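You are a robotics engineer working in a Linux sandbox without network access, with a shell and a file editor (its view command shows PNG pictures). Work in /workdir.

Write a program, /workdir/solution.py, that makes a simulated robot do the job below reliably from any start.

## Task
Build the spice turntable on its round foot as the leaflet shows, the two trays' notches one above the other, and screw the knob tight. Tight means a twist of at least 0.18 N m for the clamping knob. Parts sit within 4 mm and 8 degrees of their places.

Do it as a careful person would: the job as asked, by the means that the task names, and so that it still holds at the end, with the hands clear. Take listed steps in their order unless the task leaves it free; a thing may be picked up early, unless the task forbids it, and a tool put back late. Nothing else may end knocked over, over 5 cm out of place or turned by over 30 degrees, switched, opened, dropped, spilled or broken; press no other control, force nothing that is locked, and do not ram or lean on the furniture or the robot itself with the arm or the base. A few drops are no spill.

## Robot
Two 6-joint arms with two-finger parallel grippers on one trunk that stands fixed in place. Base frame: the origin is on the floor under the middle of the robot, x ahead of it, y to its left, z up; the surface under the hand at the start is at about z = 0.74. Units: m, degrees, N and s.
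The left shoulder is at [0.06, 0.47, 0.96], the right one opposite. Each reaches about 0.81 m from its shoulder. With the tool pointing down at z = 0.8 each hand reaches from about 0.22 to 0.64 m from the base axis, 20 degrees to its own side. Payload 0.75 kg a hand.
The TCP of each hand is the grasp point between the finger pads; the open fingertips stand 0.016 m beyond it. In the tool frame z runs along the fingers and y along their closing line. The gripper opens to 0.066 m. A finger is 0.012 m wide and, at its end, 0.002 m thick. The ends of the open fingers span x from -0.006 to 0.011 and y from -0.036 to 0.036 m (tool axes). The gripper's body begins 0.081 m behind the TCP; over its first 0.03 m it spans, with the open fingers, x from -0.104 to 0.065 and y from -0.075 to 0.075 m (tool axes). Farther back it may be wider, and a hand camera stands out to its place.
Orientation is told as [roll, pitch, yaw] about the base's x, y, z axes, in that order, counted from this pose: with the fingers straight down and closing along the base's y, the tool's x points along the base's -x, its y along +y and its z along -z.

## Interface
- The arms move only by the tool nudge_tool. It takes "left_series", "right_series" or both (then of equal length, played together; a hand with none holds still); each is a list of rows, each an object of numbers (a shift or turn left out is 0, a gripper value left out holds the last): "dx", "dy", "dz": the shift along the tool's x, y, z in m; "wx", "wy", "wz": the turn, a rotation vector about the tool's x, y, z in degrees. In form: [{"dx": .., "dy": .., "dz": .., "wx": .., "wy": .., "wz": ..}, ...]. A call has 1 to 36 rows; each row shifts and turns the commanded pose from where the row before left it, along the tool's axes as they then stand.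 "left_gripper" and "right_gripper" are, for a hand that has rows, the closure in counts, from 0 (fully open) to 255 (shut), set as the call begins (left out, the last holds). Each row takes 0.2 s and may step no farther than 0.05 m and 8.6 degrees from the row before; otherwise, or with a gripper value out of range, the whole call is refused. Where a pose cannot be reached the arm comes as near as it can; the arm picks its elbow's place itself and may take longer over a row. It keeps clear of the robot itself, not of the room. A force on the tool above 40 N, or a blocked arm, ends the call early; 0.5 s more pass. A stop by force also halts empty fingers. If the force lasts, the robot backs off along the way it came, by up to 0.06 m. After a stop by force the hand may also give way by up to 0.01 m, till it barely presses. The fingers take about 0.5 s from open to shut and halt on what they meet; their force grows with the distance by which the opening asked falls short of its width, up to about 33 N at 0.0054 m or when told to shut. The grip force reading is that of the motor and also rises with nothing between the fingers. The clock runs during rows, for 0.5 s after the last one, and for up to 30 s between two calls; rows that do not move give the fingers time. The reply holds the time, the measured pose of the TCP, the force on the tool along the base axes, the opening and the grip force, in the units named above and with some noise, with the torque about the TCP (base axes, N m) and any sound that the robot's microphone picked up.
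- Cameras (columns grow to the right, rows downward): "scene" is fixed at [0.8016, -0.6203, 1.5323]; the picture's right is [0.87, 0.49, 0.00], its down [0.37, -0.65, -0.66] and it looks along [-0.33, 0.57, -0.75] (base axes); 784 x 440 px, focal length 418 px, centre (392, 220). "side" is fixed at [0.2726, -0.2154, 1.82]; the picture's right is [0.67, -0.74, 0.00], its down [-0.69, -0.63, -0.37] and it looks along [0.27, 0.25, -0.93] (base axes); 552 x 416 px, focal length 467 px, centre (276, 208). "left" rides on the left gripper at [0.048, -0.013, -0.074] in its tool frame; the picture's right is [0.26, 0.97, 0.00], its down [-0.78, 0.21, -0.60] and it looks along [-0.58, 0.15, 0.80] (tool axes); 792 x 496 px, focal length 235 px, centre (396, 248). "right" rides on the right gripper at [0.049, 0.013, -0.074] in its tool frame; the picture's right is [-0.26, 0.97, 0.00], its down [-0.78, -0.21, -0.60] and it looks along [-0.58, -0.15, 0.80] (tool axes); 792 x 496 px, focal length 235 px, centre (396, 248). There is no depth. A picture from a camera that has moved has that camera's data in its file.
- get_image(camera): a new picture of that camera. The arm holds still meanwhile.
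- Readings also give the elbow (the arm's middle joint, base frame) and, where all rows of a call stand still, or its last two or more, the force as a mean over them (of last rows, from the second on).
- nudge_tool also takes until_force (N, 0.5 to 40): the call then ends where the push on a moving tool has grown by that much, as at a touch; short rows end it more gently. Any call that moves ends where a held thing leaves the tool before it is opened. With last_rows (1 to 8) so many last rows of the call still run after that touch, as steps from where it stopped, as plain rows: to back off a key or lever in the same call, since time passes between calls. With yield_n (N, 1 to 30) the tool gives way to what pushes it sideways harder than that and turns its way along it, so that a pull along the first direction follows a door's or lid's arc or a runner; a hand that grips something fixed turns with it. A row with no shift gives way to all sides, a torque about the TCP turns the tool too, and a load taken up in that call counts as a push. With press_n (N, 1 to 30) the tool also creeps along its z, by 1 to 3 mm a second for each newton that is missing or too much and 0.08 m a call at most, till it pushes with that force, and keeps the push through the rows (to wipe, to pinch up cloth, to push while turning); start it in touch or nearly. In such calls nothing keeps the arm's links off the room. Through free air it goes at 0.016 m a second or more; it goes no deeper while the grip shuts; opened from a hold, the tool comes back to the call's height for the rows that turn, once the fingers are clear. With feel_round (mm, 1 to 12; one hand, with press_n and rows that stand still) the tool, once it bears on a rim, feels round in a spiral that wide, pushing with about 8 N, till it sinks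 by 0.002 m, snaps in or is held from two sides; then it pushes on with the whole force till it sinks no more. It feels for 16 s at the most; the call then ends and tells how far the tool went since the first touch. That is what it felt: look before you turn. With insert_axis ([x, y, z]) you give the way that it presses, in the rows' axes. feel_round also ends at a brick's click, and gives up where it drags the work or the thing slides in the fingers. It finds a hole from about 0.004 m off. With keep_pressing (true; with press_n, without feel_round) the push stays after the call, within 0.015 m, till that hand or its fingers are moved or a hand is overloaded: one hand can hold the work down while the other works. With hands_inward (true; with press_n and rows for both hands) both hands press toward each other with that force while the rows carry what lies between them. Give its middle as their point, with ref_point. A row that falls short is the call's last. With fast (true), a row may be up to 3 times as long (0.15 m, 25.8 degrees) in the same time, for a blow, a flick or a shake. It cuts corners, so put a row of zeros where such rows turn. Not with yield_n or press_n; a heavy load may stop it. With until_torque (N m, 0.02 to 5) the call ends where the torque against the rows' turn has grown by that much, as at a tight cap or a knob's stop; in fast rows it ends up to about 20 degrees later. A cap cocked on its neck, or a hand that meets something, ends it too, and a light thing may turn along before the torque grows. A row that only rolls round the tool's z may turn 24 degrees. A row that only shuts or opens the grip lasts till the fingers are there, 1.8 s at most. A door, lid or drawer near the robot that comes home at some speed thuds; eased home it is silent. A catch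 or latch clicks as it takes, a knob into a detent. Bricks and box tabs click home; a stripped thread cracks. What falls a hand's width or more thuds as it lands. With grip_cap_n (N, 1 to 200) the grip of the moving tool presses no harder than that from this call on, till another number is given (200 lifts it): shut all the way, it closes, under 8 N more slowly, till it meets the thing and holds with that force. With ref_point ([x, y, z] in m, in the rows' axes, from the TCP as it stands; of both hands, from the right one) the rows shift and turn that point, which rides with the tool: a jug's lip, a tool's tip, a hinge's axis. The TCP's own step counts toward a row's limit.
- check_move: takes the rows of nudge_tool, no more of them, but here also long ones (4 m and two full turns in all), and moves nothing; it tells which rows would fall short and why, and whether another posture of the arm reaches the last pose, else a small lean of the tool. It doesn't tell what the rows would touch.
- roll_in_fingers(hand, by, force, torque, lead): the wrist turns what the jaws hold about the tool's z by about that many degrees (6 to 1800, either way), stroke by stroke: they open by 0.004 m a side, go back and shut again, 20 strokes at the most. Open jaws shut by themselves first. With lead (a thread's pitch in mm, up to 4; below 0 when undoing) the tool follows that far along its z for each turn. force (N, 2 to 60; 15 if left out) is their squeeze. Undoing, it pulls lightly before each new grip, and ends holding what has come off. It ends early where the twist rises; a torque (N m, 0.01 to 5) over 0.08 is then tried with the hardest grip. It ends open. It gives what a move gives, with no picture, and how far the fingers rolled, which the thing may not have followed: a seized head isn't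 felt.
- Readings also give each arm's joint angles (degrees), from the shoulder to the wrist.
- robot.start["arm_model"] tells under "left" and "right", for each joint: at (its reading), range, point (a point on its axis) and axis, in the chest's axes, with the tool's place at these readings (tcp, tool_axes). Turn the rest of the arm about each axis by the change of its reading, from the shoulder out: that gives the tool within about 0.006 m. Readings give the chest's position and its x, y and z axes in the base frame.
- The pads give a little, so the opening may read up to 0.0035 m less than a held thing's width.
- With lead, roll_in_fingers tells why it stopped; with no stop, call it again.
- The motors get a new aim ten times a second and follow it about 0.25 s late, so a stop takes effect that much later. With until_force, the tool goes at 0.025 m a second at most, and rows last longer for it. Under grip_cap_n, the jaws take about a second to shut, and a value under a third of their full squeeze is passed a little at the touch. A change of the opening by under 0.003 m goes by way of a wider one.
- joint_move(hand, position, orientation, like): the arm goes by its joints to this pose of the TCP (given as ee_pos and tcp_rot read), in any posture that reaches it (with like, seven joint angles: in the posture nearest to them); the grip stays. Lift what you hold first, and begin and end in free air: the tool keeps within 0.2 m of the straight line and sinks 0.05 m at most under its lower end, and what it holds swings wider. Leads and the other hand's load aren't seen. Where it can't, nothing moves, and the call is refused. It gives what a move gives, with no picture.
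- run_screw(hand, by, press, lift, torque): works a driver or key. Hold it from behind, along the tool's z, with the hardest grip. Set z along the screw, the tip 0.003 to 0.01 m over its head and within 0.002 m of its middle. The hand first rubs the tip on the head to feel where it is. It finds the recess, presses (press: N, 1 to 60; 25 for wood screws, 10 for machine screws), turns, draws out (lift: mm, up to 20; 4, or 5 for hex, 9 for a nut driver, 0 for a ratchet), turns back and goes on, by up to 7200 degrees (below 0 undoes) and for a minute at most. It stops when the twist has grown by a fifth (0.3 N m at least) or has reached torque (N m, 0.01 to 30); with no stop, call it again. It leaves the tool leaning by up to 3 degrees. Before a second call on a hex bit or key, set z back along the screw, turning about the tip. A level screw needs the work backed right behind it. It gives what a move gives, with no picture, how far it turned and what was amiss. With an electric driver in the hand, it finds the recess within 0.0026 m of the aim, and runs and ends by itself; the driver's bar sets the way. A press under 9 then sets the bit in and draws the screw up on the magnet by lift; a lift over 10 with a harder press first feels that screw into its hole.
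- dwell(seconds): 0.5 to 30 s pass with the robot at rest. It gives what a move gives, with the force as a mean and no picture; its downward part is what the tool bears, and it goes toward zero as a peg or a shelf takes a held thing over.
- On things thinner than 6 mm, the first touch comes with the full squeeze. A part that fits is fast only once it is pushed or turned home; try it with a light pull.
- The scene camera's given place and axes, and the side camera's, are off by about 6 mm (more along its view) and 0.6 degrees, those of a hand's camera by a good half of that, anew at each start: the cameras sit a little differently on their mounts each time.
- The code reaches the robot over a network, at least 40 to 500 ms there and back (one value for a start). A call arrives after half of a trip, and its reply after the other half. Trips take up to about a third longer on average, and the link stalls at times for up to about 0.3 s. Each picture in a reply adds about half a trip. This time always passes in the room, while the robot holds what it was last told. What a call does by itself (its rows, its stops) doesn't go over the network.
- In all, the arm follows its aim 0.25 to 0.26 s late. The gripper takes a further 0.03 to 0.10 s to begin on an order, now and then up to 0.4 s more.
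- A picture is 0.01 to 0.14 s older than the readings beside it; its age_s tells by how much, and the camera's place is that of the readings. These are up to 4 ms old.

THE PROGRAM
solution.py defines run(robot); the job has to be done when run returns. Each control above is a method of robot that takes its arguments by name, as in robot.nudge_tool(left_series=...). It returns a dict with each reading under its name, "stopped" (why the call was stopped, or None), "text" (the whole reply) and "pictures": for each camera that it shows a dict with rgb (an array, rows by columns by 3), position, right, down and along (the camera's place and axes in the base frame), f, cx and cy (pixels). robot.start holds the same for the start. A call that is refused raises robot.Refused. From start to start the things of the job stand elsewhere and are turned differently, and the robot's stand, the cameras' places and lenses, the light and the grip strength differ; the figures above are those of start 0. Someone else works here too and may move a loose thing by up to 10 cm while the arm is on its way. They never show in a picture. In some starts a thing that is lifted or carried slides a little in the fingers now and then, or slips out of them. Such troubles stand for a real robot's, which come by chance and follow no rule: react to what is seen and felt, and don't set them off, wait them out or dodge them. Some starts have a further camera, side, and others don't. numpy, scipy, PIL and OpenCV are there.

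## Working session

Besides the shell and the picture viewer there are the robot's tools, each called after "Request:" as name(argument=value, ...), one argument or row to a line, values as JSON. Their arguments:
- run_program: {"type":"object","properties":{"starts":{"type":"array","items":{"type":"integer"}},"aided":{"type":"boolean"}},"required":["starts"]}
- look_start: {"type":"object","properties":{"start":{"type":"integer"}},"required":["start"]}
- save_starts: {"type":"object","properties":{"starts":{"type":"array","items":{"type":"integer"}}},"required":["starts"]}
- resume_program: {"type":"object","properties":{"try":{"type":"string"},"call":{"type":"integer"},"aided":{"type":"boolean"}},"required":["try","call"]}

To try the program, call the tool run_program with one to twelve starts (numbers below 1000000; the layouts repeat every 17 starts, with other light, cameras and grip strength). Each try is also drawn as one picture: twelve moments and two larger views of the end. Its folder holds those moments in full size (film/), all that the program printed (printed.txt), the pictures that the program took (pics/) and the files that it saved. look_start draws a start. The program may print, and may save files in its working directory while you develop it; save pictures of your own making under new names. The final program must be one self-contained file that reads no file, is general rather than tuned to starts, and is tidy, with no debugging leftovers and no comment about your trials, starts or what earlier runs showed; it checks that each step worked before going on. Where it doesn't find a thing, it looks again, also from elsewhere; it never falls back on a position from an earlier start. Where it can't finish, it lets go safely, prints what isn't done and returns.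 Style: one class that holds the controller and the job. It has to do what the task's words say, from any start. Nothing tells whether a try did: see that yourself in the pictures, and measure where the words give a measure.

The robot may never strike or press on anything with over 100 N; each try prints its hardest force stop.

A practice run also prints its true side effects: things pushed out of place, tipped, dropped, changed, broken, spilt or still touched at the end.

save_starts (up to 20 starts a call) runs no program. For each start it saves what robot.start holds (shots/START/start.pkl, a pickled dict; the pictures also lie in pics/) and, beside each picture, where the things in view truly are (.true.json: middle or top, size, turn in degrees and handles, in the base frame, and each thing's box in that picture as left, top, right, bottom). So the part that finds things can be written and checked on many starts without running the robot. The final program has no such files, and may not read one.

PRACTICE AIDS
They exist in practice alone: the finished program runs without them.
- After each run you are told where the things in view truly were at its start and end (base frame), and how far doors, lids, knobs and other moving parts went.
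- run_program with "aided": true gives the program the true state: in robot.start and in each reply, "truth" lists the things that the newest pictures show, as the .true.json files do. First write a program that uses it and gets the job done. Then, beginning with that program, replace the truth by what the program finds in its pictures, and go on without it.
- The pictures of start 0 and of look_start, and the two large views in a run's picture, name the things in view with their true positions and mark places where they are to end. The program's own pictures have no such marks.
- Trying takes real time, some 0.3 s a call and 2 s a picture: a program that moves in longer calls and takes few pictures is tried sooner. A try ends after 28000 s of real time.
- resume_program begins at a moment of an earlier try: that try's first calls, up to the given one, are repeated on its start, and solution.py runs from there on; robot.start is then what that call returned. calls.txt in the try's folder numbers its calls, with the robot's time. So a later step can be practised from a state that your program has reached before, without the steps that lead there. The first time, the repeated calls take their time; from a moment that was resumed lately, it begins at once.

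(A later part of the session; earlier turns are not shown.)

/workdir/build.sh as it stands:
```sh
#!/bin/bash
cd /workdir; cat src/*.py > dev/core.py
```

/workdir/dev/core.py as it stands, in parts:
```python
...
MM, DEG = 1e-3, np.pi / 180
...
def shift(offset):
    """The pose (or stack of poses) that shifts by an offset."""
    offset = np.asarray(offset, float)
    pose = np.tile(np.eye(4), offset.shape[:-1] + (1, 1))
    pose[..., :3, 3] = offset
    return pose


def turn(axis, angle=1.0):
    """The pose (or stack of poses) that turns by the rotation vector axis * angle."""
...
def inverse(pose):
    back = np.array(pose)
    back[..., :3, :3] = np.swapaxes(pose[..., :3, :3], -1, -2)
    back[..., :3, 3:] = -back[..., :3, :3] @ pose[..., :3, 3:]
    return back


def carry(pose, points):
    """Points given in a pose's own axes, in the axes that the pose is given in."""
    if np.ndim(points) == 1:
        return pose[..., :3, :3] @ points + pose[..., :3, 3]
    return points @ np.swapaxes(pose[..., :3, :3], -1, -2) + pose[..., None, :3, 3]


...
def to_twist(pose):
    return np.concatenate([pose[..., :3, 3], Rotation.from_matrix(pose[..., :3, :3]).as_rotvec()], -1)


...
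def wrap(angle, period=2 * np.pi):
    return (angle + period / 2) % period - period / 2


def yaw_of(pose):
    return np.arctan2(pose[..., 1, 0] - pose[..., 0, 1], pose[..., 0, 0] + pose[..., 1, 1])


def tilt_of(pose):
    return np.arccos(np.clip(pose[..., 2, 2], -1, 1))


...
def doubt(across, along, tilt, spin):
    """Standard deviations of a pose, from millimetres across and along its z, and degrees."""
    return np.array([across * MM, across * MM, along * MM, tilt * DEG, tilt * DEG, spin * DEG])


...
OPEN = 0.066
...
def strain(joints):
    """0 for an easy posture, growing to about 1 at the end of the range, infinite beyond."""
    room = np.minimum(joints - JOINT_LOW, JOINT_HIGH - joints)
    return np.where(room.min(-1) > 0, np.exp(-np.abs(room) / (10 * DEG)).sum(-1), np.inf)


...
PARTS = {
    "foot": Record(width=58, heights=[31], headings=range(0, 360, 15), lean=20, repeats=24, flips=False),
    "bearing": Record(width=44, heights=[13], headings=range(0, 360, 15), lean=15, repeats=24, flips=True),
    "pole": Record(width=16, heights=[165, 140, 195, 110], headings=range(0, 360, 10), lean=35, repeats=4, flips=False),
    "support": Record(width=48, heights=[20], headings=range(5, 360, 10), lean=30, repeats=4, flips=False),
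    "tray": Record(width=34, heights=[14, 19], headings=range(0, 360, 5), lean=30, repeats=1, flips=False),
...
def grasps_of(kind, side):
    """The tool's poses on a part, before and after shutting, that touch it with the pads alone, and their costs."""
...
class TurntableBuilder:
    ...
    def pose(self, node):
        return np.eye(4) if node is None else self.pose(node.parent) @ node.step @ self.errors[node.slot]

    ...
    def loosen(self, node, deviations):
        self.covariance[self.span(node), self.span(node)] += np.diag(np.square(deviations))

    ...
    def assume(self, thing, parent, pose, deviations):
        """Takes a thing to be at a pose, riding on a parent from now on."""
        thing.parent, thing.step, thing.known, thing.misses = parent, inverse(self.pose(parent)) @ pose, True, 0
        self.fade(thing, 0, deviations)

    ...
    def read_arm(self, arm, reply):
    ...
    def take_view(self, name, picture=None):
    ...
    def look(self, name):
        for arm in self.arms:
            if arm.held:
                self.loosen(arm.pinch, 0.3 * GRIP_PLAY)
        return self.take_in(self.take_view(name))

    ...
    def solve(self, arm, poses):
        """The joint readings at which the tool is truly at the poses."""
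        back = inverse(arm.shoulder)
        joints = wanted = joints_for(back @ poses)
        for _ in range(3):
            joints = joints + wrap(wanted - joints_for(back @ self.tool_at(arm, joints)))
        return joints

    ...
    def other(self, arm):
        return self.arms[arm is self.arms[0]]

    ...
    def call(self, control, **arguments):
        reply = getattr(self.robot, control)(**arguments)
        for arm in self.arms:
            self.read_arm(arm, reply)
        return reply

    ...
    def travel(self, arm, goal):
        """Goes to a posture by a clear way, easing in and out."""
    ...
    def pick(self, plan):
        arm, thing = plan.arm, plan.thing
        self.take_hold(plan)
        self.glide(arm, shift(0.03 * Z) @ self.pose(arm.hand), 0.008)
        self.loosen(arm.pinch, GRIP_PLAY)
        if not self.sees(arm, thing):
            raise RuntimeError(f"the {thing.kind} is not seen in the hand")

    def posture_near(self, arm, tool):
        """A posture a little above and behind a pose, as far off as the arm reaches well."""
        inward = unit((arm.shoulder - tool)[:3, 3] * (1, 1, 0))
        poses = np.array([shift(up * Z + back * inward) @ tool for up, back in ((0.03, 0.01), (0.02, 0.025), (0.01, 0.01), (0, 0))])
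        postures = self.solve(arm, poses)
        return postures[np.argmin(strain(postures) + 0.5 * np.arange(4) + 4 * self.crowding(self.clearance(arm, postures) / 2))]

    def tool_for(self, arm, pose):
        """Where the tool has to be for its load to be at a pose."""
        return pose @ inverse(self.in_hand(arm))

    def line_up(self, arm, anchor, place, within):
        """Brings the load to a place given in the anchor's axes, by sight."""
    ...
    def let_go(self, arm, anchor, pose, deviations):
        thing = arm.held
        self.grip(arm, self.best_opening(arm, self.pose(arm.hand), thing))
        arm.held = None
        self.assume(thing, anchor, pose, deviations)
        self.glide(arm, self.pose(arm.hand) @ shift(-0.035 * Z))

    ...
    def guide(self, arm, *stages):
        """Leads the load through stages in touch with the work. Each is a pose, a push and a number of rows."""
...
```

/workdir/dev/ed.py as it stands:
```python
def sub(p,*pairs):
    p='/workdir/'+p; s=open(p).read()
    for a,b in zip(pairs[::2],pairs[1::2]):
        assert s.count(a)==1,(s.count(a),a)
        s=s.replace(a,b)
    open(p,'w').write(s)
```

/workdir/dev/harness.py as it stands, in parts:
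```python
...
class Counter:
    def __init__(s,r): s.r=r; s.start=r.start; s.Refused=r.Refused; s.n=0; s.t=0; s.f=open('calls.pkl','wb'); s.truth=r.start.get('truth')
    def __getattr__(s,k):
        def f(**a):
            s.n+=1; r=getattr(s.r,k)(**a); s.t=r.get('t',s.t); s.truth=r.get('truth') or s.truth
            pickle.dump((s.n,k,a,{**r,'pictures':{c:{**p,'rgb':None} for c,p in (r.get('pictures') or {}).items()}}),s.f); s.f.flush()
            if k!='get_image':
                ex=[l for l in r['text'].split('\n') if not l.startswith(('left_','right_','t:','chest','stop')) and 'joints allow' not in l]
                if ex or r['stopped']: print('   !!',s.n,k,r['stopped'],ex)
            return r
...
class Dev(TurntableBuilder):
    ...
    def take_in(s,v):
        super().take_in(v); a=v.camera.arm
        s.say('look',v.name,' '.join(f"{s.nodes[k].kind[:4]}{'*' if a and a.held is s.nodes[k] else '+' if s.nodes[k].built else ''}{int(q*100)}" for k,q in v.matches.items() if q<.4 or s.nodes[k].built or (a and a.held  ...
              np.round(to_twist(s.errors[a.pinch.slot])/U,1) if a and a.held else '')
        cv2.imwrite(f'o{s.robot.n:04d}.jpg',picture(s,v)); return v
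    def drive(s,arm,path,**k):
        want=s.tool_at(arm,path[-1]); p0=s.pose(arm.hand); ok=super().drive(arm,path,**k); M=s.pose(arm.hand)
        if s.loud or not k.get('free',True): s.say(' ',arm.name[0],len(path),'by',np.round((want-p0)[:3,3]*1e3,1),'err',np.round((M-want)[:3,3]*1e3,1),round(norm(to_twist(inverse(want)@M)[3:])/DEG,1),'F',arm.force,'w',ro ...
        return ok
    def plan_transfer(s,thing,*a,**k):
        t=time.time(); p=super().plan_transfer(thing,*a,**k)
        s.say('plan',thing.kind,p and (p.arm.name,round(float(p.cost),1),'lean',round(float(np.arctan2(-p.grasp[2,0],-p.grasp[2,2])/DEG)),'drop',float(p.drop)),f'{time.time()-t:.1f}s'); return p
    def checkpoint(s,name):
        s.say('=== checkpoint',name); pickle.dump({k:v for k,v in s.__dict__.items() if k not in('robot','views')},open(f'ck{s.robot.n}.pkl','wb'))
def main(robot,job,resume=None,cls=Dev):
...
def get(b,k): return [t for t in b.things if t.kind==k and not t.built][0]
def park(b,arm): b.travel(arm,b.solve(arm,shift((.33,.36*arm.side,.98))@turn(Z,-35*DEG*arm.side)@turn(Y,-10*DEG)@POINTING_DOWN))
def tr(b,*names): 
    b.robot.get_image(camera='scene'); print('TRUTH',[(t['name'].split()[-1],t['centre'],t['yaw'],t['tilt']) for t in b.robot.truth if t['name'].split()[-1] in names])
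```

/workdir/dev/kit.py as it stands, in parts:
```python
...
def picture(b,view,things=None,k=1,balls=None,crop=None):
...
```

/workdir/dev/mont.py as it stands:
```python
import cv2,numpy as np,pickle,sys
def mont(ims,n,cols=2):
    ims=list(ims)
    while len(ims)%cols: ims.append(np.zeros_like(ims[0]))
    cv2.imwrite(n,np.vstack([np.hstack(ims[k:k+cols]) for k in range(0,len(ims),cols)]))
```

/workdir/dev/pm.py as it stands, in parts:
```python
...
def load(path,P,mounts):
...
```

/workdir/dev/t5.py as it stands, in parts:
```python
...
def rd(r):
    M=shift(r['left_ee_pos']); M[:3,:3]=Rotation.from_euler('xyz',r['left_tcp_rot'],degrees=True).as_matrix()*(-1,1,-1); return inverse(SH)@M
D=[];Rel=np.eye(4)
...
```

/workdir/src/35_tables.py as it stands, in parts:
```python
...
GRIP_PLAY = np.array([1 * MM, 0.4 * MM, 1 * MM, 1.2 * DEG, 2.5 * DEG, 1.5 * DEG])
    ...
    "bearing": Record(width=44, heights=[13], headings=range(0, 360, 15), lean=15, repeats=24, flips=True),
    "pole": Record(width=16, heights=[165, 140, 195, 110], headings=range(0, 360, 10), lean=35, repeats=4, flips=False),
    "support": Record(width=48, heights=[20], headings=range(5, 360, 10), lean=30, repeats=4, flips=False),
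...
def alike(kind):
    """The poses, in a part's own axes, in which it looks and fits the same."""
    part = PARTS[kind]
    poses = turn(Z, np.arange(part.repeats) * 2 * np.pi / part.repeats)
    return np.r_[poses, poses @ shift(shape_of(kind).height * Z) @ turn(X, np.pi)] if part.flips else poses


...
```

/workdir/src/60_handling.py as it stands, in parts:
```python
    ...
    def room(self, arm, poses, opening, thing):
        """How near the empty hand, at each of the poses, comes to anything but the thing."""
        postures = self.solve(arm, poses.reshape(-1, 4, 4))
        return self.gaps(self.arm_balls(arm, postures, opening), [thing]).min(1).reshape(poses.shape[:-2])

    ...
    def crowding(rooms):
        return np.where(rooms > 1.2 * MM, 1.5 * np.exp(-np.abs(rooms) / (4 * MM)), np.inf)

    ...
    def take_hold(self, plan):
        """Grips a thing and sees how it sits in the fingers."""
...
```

```bash
cd /workdir && python - <<'E'
import sys; sys.path.insert(0,'dev')
from ed import sub
sub('src/35_tables.py','heights=[165, 140, 195, 110]','heights=[125, 160, 200, 95]')
open('dev/harness.py','a').write('''
def off(b,t,anchor,seat):
    M=b.pose(t); G=b.pose(anchor)@seat
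    return np.round(np.r_[(M-G)[:3,3]*1e3,to_twist(M@inverse(G))[3:]/DEG],1)
def built(b,k): return [t for t in b.things if t.kind==k and t.built]
''')
E
./build.sh; cat > solution.py <<'E'
import sys;sys.path.insert(0,'/workdir/dev')
from harness import *
def thread(b,t,z,drop,costs=0.,seats=None):
    pole=built(b,'pole')[0]
    if seats is None: seats=shift(z*Z)@(alike(t.kind) if t.kind!='tray' else alike('pole'))
    if t.kind=='tray': costs=np.abs(wrap(yaw_of(b.pose(pole)@seats)-45*DEG))
    p=b.plan_transfer(t,b.pose(pole)@seats,costs,entry=.23-z,drop=drop); a=p.arm; o=b.other(a)
    if abs(b.pose(o.hand)[1,3])<.3: park(b,o)
    seat=inverse(b.pose(pole))@p.goal; b.pick(p); b.checkpoint(t.kind+' held')
    b.travel(a,b.posture_near(a,b.tool_for(a,shift((p.entry+.012)*Z)@p.goal)))
    b.line_up(a,pole,shift((p.entry+.005)*Z)@seat,1*MM); print('over',off(b,t,pole,seat),off(b,pole,None,shift(b.pose(pole)[:3,3])))
    at=lambda h,w=0:b.pose(pole)@shift(h*Z)@turn(Z,w*DEG)@seat
    b.guide(a,(at(p.entry-.016),0*Z,5),(at(p.entry-.022,3),-1*Z,3),(at(p.entry-.026,-3),-1*Z,3),(at(p.entry-.035),-1*Z,3)); print('on',off(b,t,pole,seat))
    b.guide(a,(at(p.drop+.01),-1*Z,int((p.entry-p.drop)/.008)),(at(p.drop),-2*Z,3)); print('down',off(b,t,pole,seat))
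    b.loosen(a.pinch,GRIP_PLAY); b.loosen(pole,doubt(.2,.1,.5,3)); b.look(a.name); print('down',off(b,t,pole,seat))
    b.let_go(a,pole,at(0),doubt(.4,1,.7,2)); t.built=True; b.loosen(pole,doubt(.2,.1,.5,3)); b.look(a.name); print('free',off(b,t,pole,seat),off(b,pole,None,shift(b.pose(pole)[:3,3]))); tr(b,'pole',t.kind); b.checkpoint(t.kind)
def job(b):
    pole=built(b,'pole')[0]; foot=built(b,'foot')[0]
    b.assume(pole,foot,shift(b.pose(foot)[:3,3]+.0214*Z)@turn(Z,yaw_of(b.pose(pole))),doubt(.3,.5,.7,3)); b.look('left'); b.look('scene')
    thread(b,get(b,'support'),.039,.04)
    thread(b,get(b,'tray'),.065,.04)
def run(robot): main(robot,job,'/workdir/runs/018_start8/ck75.pkl')
E
```

```text
(no output)
```

Request:
resume_program(
  try="018_start8",
  call=151,
  aided=true,
)

```text
start 8: the program ran to its end; ended at 261 s after 54 calls; force stops 0; side effects: none; picture: runs/019_start8/film.png
truly, at the start (base frame, m): turntable foot middle [0.398, 0.026, 0.763], turned 14.0 degrees; ball bearing middle [0.431, 0.18, 0.76], turned -3.0 degrees; turntable pole middle [0.622, 0.055, 0.855], turned 35.0 degrees; tray support middle [0.375, 0.282, 0.753], turned 79.0 degrees; tray divider middle [0.48, 0.355, 0.771], turned 0.0 degrees; tray divider middle [0.48, 0.41, 0.771], turned 0.0 degrees; turntable tray middle [0.645, 0.33, 0.765], turned -90.0 degrees; spacer tube middle [0.502, 0.206, 0.782], turned -177.0 degrees; tray support middle [0.536, -0.132, 0.765], turned 118.0 degrees; tray divider middle [0.48, -0.335, 0.771], turned 0.0 degrees; tray divider middle [0.48, -0.39, 0.771], turned 0.0 degrees; turntable tray middle [0.694, -0.339, 0.765], turned -178.0 degrees; top collar middle [0.65, -0.134, 0.76], turned 25.0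 degrees; clamping knob middle [0.387, -0.154, 0.752], turned 118.0 degrees; parts board middle [0.595, 0.295, 0.754], turned -90.0 degrees; parts board middle [0.595, -0.275, 0.764], turned -90.0 degrees
truly, at the end (base frame, m): turntable foot middle [0.312, -0.015, 0.763], turned 12.0 degrees; ball bearing middle [0.311, -0.015, 0.788], turned -78.0 degrees; turntable pole middle [0.311, -0.014, 0.877], turned -20.0 degrees; tray support middle [0.311, -0.015, 0.815], turned -19.0 degrees; tray divider middle [0.48, 0.355, 0.771], turned 0.0 degrees; tray divider middle [0.48, 0.41, 0.771], turned 0.0 degrees; turntable tray middle [0.311, -0.014, 0.841], turned -20.0 degrees; spacer tube middle [0.502, 0.206, 0.782], turned -177.0 degrees; tray support middle [0.536, -0.132, 0.765], turned 118.0 degrees; tray divider middle [0.48, -0.335, 0.771], turned 0.0 degrees; tray divider middle [0.48, -0.39, 0.771], turned 0.0 degrees; turntable tray middle [0.694, -0.339, 0.765], turned -178.0 degrees; top collar middle [0.65, -0.134, 0.76], turned 25.0 degrees; clamping knob middle [0.387, -0.154, 0.752], turned 118.0 degrees; parts board middle [0.595, -0.275, 0.764], turned -90.0 degrees
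```

```bash
cd /workdir && W=300 ./o; tail -1 runs/019*/calls.txt | cut -c1-150
```

```text
[1 0s] look left tray24 righ28 pole+82 foot+84 bear+77 divi10 divi0 
[2 0s] look scene foot+11 pole+47 knob20 divi36 coll11 bear+11 
[2 0s] plan support ('left', 2.2, 'lean', 30, 'drop', 0.04) 0.6s
[5 186s] look left divi35 
[8 189s] look left 
[12 193s] look left supp*75 [-0.1 0.9 -0. 0.5 -0.4 1.7]
[14 195s] look left supp*80 [0.2 0.9 -0.3 0.4 -0.1 1.7]
[14 195s] === checkpoint support held
[16 200s] look left supp*80 pole+77 foot+70 bear+85 coll13 [0.3 0.8 -0.4 0.4 -0.6 1.9]
[19 203s] look left supp*79 pole+76 foot+89 coll10 [0.3 0.8 -0.4 0.3 -0.5 2.]
[22 205s] look left supp*79 pole+79 foot+80 coll10 bear+84 [0.4 0.7 -0.4 0.3 -0.5 2.]
over [0. -1. 197.1 -0.1 -0.1 -0.2] [0. 0. 0. 0.3 0.2 -19.3]
[24 210s] l 14 by [0.2 0.5 -43.] err [1. 0.4 2.3] 0.3 F [0.3 1.4 0.8] w 46.6
on [1. 0.1 156.4 0.1 0.3 0.2]
[25 215s] l 21 by [-2. 1.3 -120.] err [0.6 -1. 4.3] 0.7 F [0.2 -0.1 1.4] w 46.6
down [-0.4 0.3 40.7 0. 0.2 -0.5]
[26 215s] look left pole+90 foot+91 supp*76 bear+84 coll0 [0.4 0.8 -0.3 0.3 -0.5 1.7]
down [0.2 -0.7 41.3 0.2 0.7 0.4]
[29 218s] look left pole+90 foot+89 supp+75 bear+76 knob0 
free [0.5 -2.4 1.4 0. -0.1 0.7] [0. 0. 0. -0. -0. -19.9]
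TRUTH [('pole', [0.311, -0.015, 0.877], -20.0, 0), ('support', [0.311, -0.015, 0.815], -19.0, 0), ('support', [0.536, -0.132, 0.765], 118.0, 0)]
[30 218s] === checkpoint support
[30 218s] plan tray ('left', 3.4, 'lean', 40, 'drop', 0.01) 6.3s
[33 230s] look left 
[35 232s] look left 
[38 235s] look left tray*81 [-0.7 0.3 0.6 0.6 0.1 0.7]
[40 237s] look left tray*81 divi32 [-0.7 0.3 0.5 0.6 -0.2 0.7]
[40 237s] === checkpoint tray held
[42 244s] look left tray*85 [-0.5 0.2 0.3 0.7 -0.2 0.8]
[45 247s] look left tray*88 righ16 [-0.5 0.2 0.3 0.8 -0.2 0.8]
over [0.7 0.5 170.1 0.2 -0.1 -0.2] [0. 0. 0. -0. -0. -19.9]
[48 253s] l 14 by [-1. -0.4 -41.8] err [0.3 0.8 0.7] 0.2 F [-1. 5.2 -2.7] w 33.4
on [-0.1 0.9 129. 0.1 -0.1 -0.1]
[49 258s] l 22 by [-0.7 -0.3 -122.3] err [0.8 0.5 2.6] 0.5 F [0.3 -1.3 -0.4] w 33.4
down [-0.1 1. 9.3 -0.3 0.1 0.2]
[50 258s] look left tray*85 pole+91 [-0.5 0.2 0.3 0.8 -0.2 0.8]
down [-0.6 0.5 9.6 0.5 0.9 -0.7]
[53 260s] look left tray+79 pole+86 knob11 
free [0.2 0.2 1.8 -0.6 0.4 -0.9] [0. 0. 0. 0.3 -0.3 -19.1]
TRUTH [('pole', [0.311, -0.014, 0.877], -20.0, 0), ('tray', [0.311, -0.014, 0.841], -20.0, 0), ('tray', [0.694, -0.339, 0.765], -178.0, 0)]
[54 260s] === checkpoint tray
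real 91 cpu 15
205 261.2 s get_image
```

```bash
cd /workdir && cat > m <<'E'
#!/usr/bin/env python3
# ./m run n1 n2 ... : montage of overlays -> v/m.jpg
import sys,glob,cv2,os; sys.path.insert(0,'/workdir/dev'); from mont import mont
d=sorted(glob.glob(f'/workdir/runs/{sys.argv[1]}*'))[-1]; W=int(os.environ.get('W',700))
mont([cv2.resize(cv2.imread(f'{d}/o{int(n):04d}.jpg'),(W,W*5//8),interpolation=cv2.INTER_AREA) for n in sys.argv[2:]],'/workdir/v/m.jpg',min(2,len(sys.argv)-2))
E
chmod +x m; ./m 019 22 29 45 53
```

```text
(no output)
```

View /workdir/v/m.jpg

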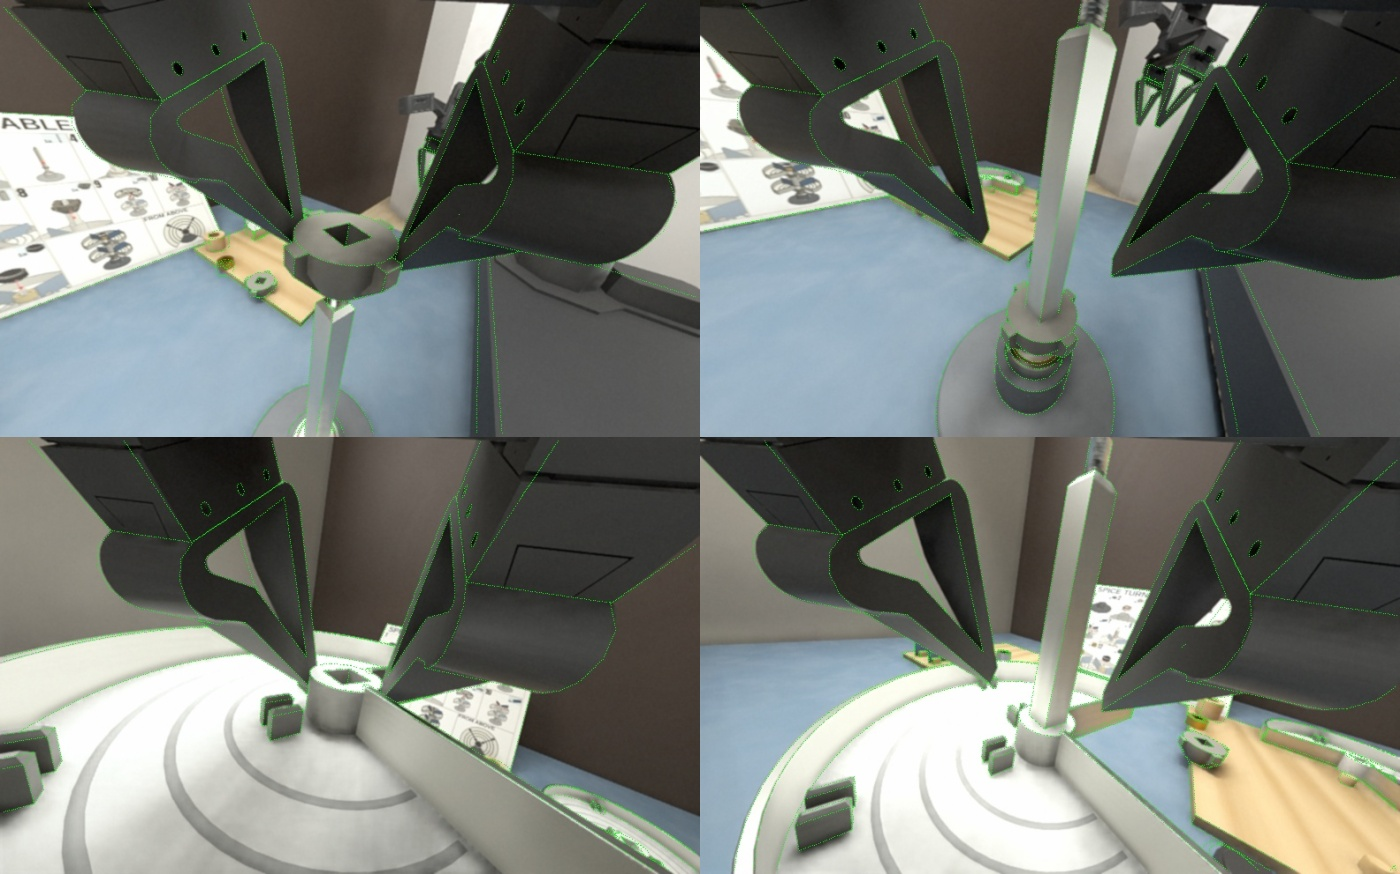

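```bash
cd /workdir && cat >> src/60_handling.py <<'E'

    def plan_turn(self, thing, angles, arms=None):
        """The easiest arm, grasp and one of the angles for turning a thing about its axis, or None."""
        best, opening = None, min(PARTS[thing.kind].width * MM + 0.009, OPEN)
        for arm, angle in product(arms or self.arms, angles):
            grasps, holds, costs = grasps_of(thing.kind, arm.side)
            steep = tilt_of(grasps) > 158 * DEG
            grasps, holds, costs = grasps[steep], holds[steep], costs[steep]
            postures = self.solve(arm, self.pose(thing) @ turn(Z, np.linspace(0, angle, 9))[:, None] @ holds)
            costs = (0.3 * costs + abs(angle) / 4 + strain(postures).max(0)
                     + np.where(np.abs(np.diff(postures, axis=0)).max((0, 2)) > 1.2, np.inf, 0)
                     + strain(self.solve(arm, self.pose(thing) @ grasps @ shift(-0.04 * Z)))
                     + self.crowding(self.room(arm, self.pose(thing) @ grasps, opening, thing)))
            k = costs.argmin()
            if costs[k] < (best.cost if best else np.inf):
                best = Record(cost=costs[k], arm=arm, thing=thing, grasp=grasps[k], hold=holds[k], angle=angle)
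        return best

    def swing(self, arm, axis, angle, **options):
        """Turns the tool about the z of a pose."""
        turns = turn(Z, np.linspace(0, angle, int(abs(angle) / (6 * DEG)) + 2))
        path = self.solve(arm, axis @ turns @ inverse(axis) @ self.pose(arm.hand))
        return self.drive(arm, path[1:] + arm.joints - path[0], **options)
E
./build.sh; cat > dev/steps.py <<'E'
from harness import *
def clear(b,a):
    o=b.other(a)
    if abs(b.pose(o.hand)[1,3])<.3: park(b,o)
def thread(b,t,z,drop,costs=0.,seats=None):
    pole=built(b,'pole')[0]
    if seats is None: seats=shift(z*Z)@(alike(t.kind) if t.kind!='tray' else alike('pole'))
    p=b.plan_transfer(t,b.pose(pole)@seats,costs,entry=.23-z,drop=drop); a=p.arm; clear(b,a)
    seat=inverse(b.pose(pole))@p.goal; b.pick(p); b.checkpoint(t.kind+' held')
    b.travel(a,b.posture_near(a,b.tool_for(a,shift((p.entry+.012)*Z)@p.goal)))
    b.line_up(a,pole,shift((p.entry+.005)*Z)@seat,1*MM); print('over',off(b,t,pole,seat),off(b,pole,None,shift(b.pose(pole)[:3,3])))
    at=lambda h,w=0:b.pose(pole)@shift(max(h,0)*Z)@turn(Z,w*DEG)@seat
    b.guide(a,(at(p.entry-.016),0*Z,5),(at(p.entry-.022,3),-1*Z,3),(at(p.entry-.026,-3),-1*Z,3),(at(p.entry-.035),-1*Z,3)); print('on',off(b,t,pole,seat))
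    b.guide(a,(at(p.drop+.005),-1*Z,int((p.entry-p.drop)/.008)),(at(p.drop),-2*Z,3)); print('down',off(b,t,pole,seat))
    b.loosen(a.pinch,GRIP_PLAY); b.loosen(pole,doubt(.2,.1,.5,3)); b.look(a.name); print('down',off(b,t,pole,seat))
    b.let_go(a,pole,at(0),doubt(.4,1,.7,2)); t.built=True; b.loosen(pole,doubt(.2,.1,.5,3)); b.look(a.name); print('free',off(b,t,pole,seat),off(b,pole,None,shift(b.pose(pole)[:3,3]))); tr(b,'pole',t.kind); b.checkpoint(t.kind)
def spin(b,yaw):
    pole=built(b,'pole')[0]; tray=built(b,'tray')[0]; d=wrap(yaw-yaw_of(b.pose(tray)))
    p=b.plan_turn(pole,[d,d-np.sign(d)*2*np.pi]); a=p.arm; print('spin',a.name,p.cost,p.angle/DEG,tilt_of(p.grasp)/DEG); clear(b,a); foot=pole.parent; P=b.pose(pole)
    b.take_hold(p)
    for k in range(3):
        b.swing(a,P,p.angle/3,free=False); print(b.call('nudge_tool',**{a.name+'_series':[{}]})[a.name+'_torque'])
    b.let_go(a,foot,shift(P[:3,3])@turn(Z,yaw_of(b.pose(pole))),doubt(.3,.2,.5,4)); b.look(a.name); print(yaw_of(b.pose(tray))/DEG); tr(b,'pole','tray','foot','bearing'); b.checkpoint('spun')
def divider(b,tray,slot):
    seats=turn(Z,slot*DEG)@shift((.060,0,.004))@alike('divider')
    ps=[b.plan_transfer(t,b.pose(tray)@seats,entry=.024) for t in b.things if t.kind=='divider' and not t.built]
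    p=min([p for p in ps if p],key=lambda p:p.cost); a=p.arm; t=p.thing; clear(b,a); seat=inverse(b.pose(tray))@p.goal
    b.pick(p); b.travel(a,b.posture_near(a,b.tool_for(a,shift(.03*Z)@p.goal)))
    b.line_up(a,tray,shift(.026*Z)@seat,1*MM); b.checkpoint('over'); print('over',off(b,t,tray,seat))
    b.line_up(a,tray,shift(.014*Z)@seat,.8*MM); print('over',off(b,t,tray,seat))
    at=lambda h:b.pose(tray)@shift(h*Z)@seat
    b.guide(a,(at(.006),-1*Z,4),(at(0),-3*Z,3)); print('in',off(b,t,tray,seat)); b.guide(a,(b.pose(t),-1*Z,2))
    b.let_go(a,tray,at(0),doubt(1,2,2,1)); t.built=True; b.look(a.name); print('free',off(b,t,tray,seat)); tr(b,'divider'); b.checkpoint('divider')
E
cat > solution.py <<'E'
import sys;sys.path.insert(0,'/workdir/dev')
from steps import *
def job(b):
    spin(b,45*DEG)
    for s in (90,180): divider(b,built(b,'tray')[0],s)
def run(robot): main(robot,job,'/workdir/runs/019_start8/ck54.pkl')
E
```

```text
(no output)
```

Request:
resume_program(
  try="019_start8",
  call=205,
  aided=true,
)

```text
start 8: the program ran to its end; ended at 371 s after 92 calls; force stops 0; side effects: none; picture: runs/020_start8/film.png
truly, at the start (base frame, m): turntable foot middle [0.398, 0.026, 0.763], turned 14.0 degrees; ball bearing middle [0.431, 0.18, 0.76], turned -3.0 degrees; turntable pole middle [0.622, 0.055, 0.855], turned 35.0 degrees; tray support middle [0.375, 0.282, 0.753], turned 79.0 degrees; tray divider middle [0.48, 0.355, 0.771], turned 0.0 degrees; tray divider middle [0.48, 0.41, 0.771], turned 0.0 degrees; turntable tray middle [0.645, 0.33, 0.765], turned -90.0 degrees; spacer tube middle [0.502, 0.206, 0.782], turned -177.0 degrees; tray support middle [0.536, -0.132, 0.765], turned 118.0 degrees; tray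 divider middle [0.48, -0.335, 0.771], turned 0.0 degrees; tray divider middle [0.48, -0.39, 0.771], turned 0.0 degrees; turntable tray middle [0.694, -0.339, 0.765], turned -178.0 degrees; top collar middle [0.65, -0.134, 0.76], turned 25.0 degrees; clamping knob middle [0.387, -0.154, 0.752], turned 118.0 degrees; parts board middle [0.595, 0.295, 0.754], turned -90.0 degrees; parts board middle [0.595, -0.275, 0.764], turned -90.0 degrees
truly, at the end (base frame, m): turntable foot middle [0.312, -0.015, 0.763], turned 12.0 degrees; turntable pole middle [0.312, -0.015, 0.877], turned 48.0 degrees; tray support middle [0.312, -0.015, 0.815], turned 48.0 degrees; tray divider middle [0.27, 0.024, 0.85], turned -43.0 degrees; tray divider middle [0.48, 0.41, 0.771], turned 0.0 degrees; turntable tray middle [0.312, -0.015, 0.841], turned 47.0 degrees; spacer tube middle [0.502, 0.206, 0.782], turned -177.0 degrees; tray support middle [0.536, -0.132, 0.765], turned 117.0 degrees; tray divider middle [0.273, -0.056, 0.85], turned 47.0 degrees; tray divider middle [0.48, -0.39, 0.771], turned 0.0 degrees; turntable tray middle [0.694, -0.339, 0.765], turned -179.0 degrees; top collar middle [0.65, -0.134, 0.76], turned 25.0 degrees; clamping knob middle [0.387, -0.154, 0.752], turned 118.0 degrees; parts board middle [0.595, 0.295, 0.754], turned -90.0 degrees; parts board middle [0.595, -0.275, 0.764], turned -90.0 degrees
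```

```bash
cd /workdir && W=300 ./o; tail -1 runs/020*/calls.txt | cut -c1-150
```

```text
spin right 0.59237643838006 64.94980893081639 160.0
[4 275s] look right tray+74 pole+63 foot+71 supp+60 
[7 278s] look right tray+72 pole+66 foot+77 supp+66 bear+43 divi32 
[14 284s] look right tray+77 pole*60 foot+76 supp+64 bear+11 [0. 0.2 -0.7 0.1 0.1 0.3]
[15 286s] r 4 by [-0.1 0. -0.] err [0.4 -0.4 0.1] 0.3 F [-2.1 -2.6 0.1] w 15.4
[0.06, -0.03, -0.03]
[17 288s] r 4 by [-0. 0.2 0.] err [-0.3 -0.2 -0.1] 0.4 F [-2.3 -3.9 0.] w 15.4
[-0.11, 0.06, -0.02]
[19 291s] r 4 by [-0. 0.1 0.] err [-0.3 0.1 0.2] 0.1 F [-2.8 -1.6 -0.1] w 15.4
[0.05, -0.01, -0.07]
[23 294s] look right tray+70 pole+74 foot+84 supp+47 bear+57 
46.730206169199704
TRUTH [('foot', [0.312, -0.015, 0.763], 12.0, 0), ('bearing', [0.311, -0.014, 0.788], -77.0, 0), ('pole', [0.312, -0.014, 0.877], 47.0, 0), ('tray', [0.312, -0.015, 0.841], 47.0, 0), ('tray', [0.694, -0.339, 0.765], -178.0, 0)]
[24 294s] === checkpoint spun
[24 294s] plan divider ('left', 0.6, 'lean', 25, 'drop', 0.0) 0.1s
[24 294s] plan divider ('left', 0.8, 'lean', 25, 'drop', 0.0) 0.0s
[24 294s] plan divider ('right', 1.2, 'lean', 25, 'drop', 0.0) 0.1s
[24 294s] plan divider ('right', 3.0, 'lean', -10, 'drop', 0.0) 0.0s
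[28 303s] look left 
[31 306s] look left 
[36 310s] look left divi*69 [0.3 -0.3 -0.9 -0.4 -2. 0.6]
[38 312s] look left divi*87 [0.5 -0.8 -3.1 -0.3 -2.6 0.8]
[40 316s] look left tray+80 divi*91 [0.4 -0.8 -3.9 -0.7 -3.1 0.9]
[42 318s] look left tray+83 divi*90 pole+84 [0.5 -0.9 -4.1 -0.7 -3.1 1.]
[43 320s] === checkpoint over
over [0.3 -0.4 26. 0.2 0. -0.3]
[44 320s] look left tray+83 divi*87 pole+87 [0.5 -1. -4.2 -0.7 -3.1 1.1]
[46 321s] look left tray+83 divi*85 pole+89 [1. -1.1 -4.1 -0.5 -2.4 0.9]
over [0.2 -0.2 15.1 0. 0.4 0.]
[47 324s] l 7 by [-1.5 2.5 -19.3] err [1.6 -3.6 8.8] 1.2 F [-0.6 2.7 9.1] w 3.8
in [0.7 -1.5 4.5 -0.3 -0.3 -0.1]
[48 325s] l 2 by [-0.3 0.8 -1.4] err [0.1 -0.7 1.] 0.3 F [0. 0.1 0.1] w 3.8
[51 327s] look left tray+81 pole+87 divi+86 
free [-0.2 -0.4 1.8 0.4 0.5 0.5]
TRUTH [('divider', [0.27, 0.024, 0.851], -43.0, 0), ('divider', [0.48, 0.41, 0.771], 0.0, 0), ('divider', [0.48, -0.335, 0.771], 0.0, 0), ('divider', [0.48, -0.39, 0.771], 0.0, 0)]
[52 327s] === checkpoint divider
[52 327s] plan divider None 0.0s
[52 327s] plan divider ('right', 0.8, 'lean', 25, 'drop', 0.0) 0.1s
[52 327s] plan divider ('right', 2.7, 'lean', 35, 'drop', 0.0) 0.1s
[56 335s] look right divi32 
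[59 338s] look right 
[64 342s] look right divi*64 [-0.8 0.2 -0. 0.7 -1.9 -0.3]
[66 344s] look right divi*88 [-0.4 0.7 -2. 0.5 -2.5 -0.9]
[68 349s] look right tray+84 divi*90 divi+77 leaf29 [-0.5 0.8 -2.6 0.5 -2.9 -1.2]
[70 351s] look right tray+85 divi*83 divi+81 pole+94 leaf0 [-0.5 0.9 -3. 0.4 -3.1 -1.4]
[75 356s] === checkpoint over
over [0.2 -0.3 26. -0.1 -0.1 0.2]
[76 356s] look right tray+87 divi*83 divi+81 pole+93 leaf0 [-0.5 1. -3.3 0.4 -3.3 -1.5]
[78 358s] look right tray+85 divi*82 divi+87 pole+91 leaf0 [-0.5 1. -3.5 0.5 -3.3 -1.6]
[85 363s] look right tray+84 divi*84 divi+71 pole+93 leaf0 [-0.1 1. -3.3 0.4 -2.8 -1.4]
over [-0.5 0.5 13.7 0.1 0.1 0.]
[87 367s] r 7 by [-0.7 -3. -17.6] err [1.3 3.9 8.8] 1.4 F [-0.5 -1.4 9.4] w 3.8
in [0.5 1.6 4.9 0.5 -0.5 0.1]
[88 368s] r 2 by [-0.4 -0.8 -1.3] err [0.1 0.7 1.3] 0.2 F [0.1 0.1 0.] w 3.8
[91 370s] look right tray+82 pole+92 divi+83 divi+88 
free [1.9 -1.1 1.5 -3.1 -3.2 -0.8]
TRUTH [('divider', [0.27, 0.024, 0.85], -43.0, 1), ('divider', [0.48, 0.41, 0.771], 0.0, 0), ('divider', [0.273, -0.056, 0.85], 47.0, 1), ('divider', [0.48, -0.39, 0.771], 0.0, 0)]
[92 370s] === checkpoint divider
real 115 cpu 16
297 370.9 s get_image
```

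```bash
cd /workdir && W=780 ./m 020 31 46 51 91
```

```text
(no output)
```

View /workdir/v/m.jpg

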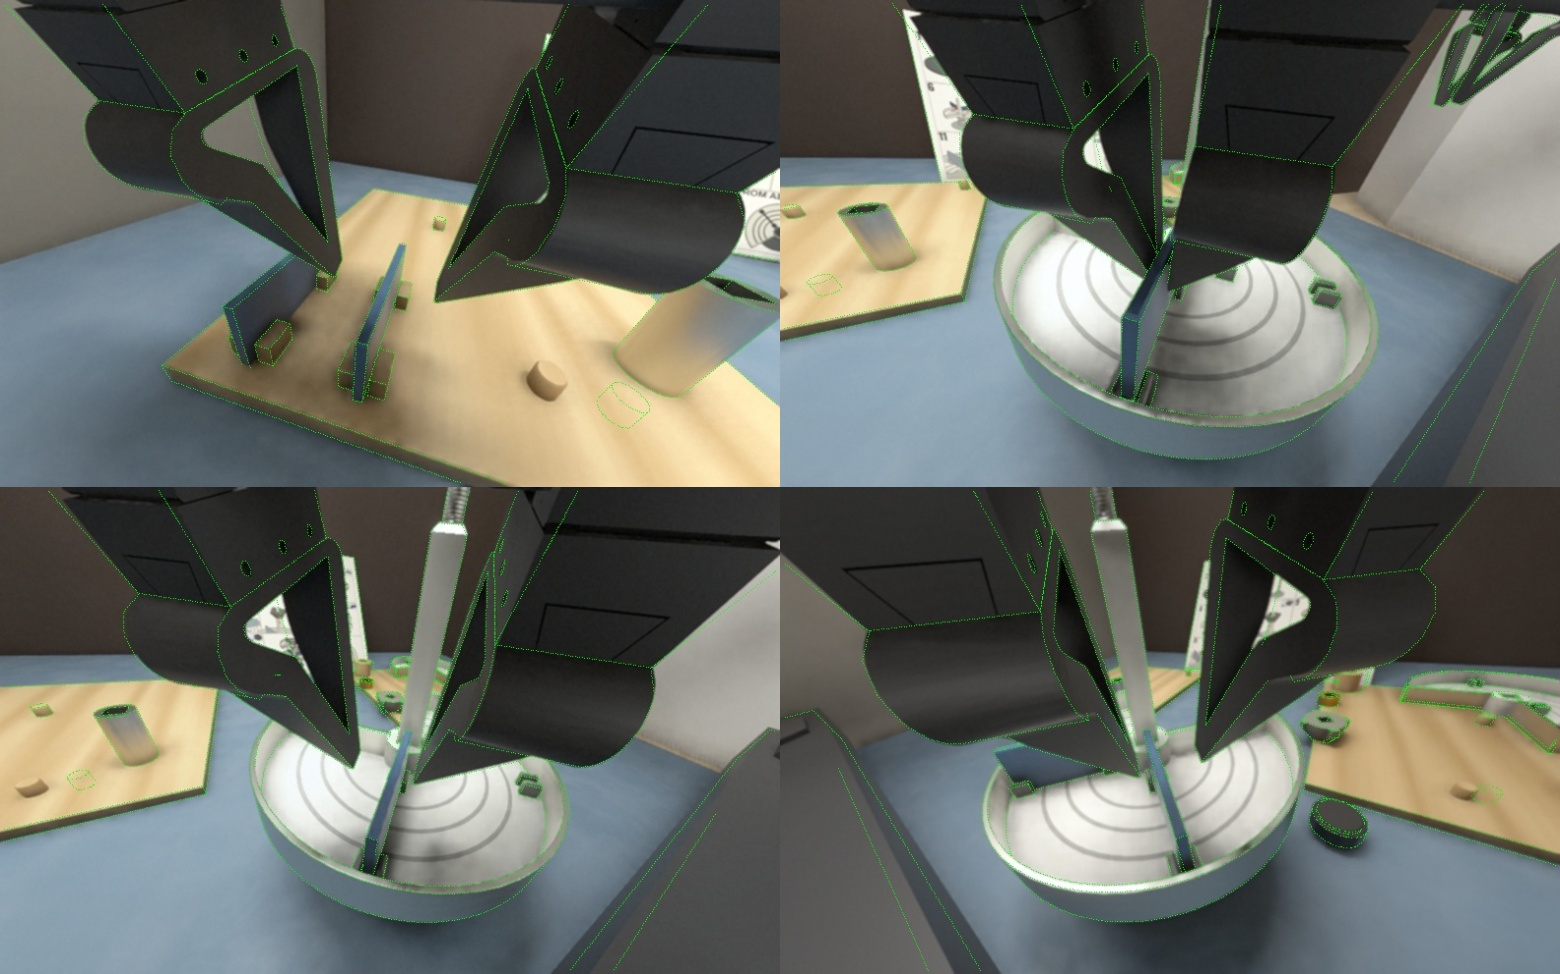

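```bash
cd /workdir && ls runs/020_start8/pics | head -5; cat >> dev/kit.py <<'E'
import glob
def calls(d):
    f=open(glob.glob(f'/workdir/runs/{d}*')[0]+'/calls.pkl','rb'); out=[]
    try:
        while 1: out.append(pickle.load(f))
    except EOFError: return out
class Replay:
    """plays back a try's replies in order"""
    Refused=ValueError
    def __init__(s,d,stop=None):
        s.c=calls(d); s.d=glob.glob(f'/workdir/runs/{d}*')[0]; s.i=0; s.stop=stop; s.start=pickle.load(open(s.d+'/start.pkl','rb')) if os.path.exists(s.d+'/start.pkl') else {}
        fs=sorted(glob.glob(s.d+'/pics/*.png'),key=lambda f:int(os.path.basename(f).split('_')[0])); g=[c for c in s.c if c[1]=='get_image']; s.files={c[0]:f for c,f in zip(g,fs[-len(g):])}
    def reply(s,n):
        n,kk,aa,r=s.c[n-1]
        if kk=='get_image': r={**r,'pictures':{aa['camera']:{**r['pictures'][aa['camera']],'rgb':cv2.imread(s.files[n])[...,::-1]}}}
        return r
    def __getattr__(s,k):
        def f(**a):
            if s.i==s.stop: raise KeyboardInterrupt
            assert s.c[s.i][1]==k,(s.c[s.i][:2],k); s.i+=1; return s.reply(s.i)
        return f
E
python - <<'E'
import sys; sys.path.insert(0,'dev')
from ed import sub
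sub('dev/harness.py',"s.truth=r.start.get('truth')\n","s.truth=r.start.get('truth'); pickle.dump(r.start,open('start.pkl','wb'))\n")
E
mkdir -p /tmp/rp; cat > dev/t6.py <<'E'
from harness import *
R=Replay('020'); b=Dev.__new__(Dev); b.__dict__.update(pickle.load(open('/workdir/runs/020_start8/ck24.pkl','rb'))); b.robot=Record(n=0,t=0); os.chdir('/tmp/rp')
a=b.arms[0]; t=[t for t in b.things if t.kind=='divider'][0]; ims=[]
for n in range(25,47):
    r=R.reply(n)
    if 'left_ee_pos' in r:
        for x in b.arms: b.read_arm(x,r)
        if n==35: b.assume(t,a.hand,b.pose(t),doubt(0,0,0,0)); print(b.pose(t)[:3,3]*1e3,yaw_of(b.pose(t))/DEG)
    else:
        v=b.take_view('left',r['pictures']['left'])
        if n<35: b.take_in(v)
        if n in(28,31,36,38): ims.append(picture(b,v,[t],3,crop=(carry(b.pose(t),np.array([-.015,0,.019])),380,700)))
mont(ims,'/workdir/v/m.jpg',4)
E
export OMP_NUM_THREADS=1; python dev/t6.py
```

```text
242_scene.json
242_scene.png
247_right.json
247_right.png
250_right.json
[0 0s] look left  
[0 0s] look left  
[480.29 355.95 752.26] -0.1241353754319558
```

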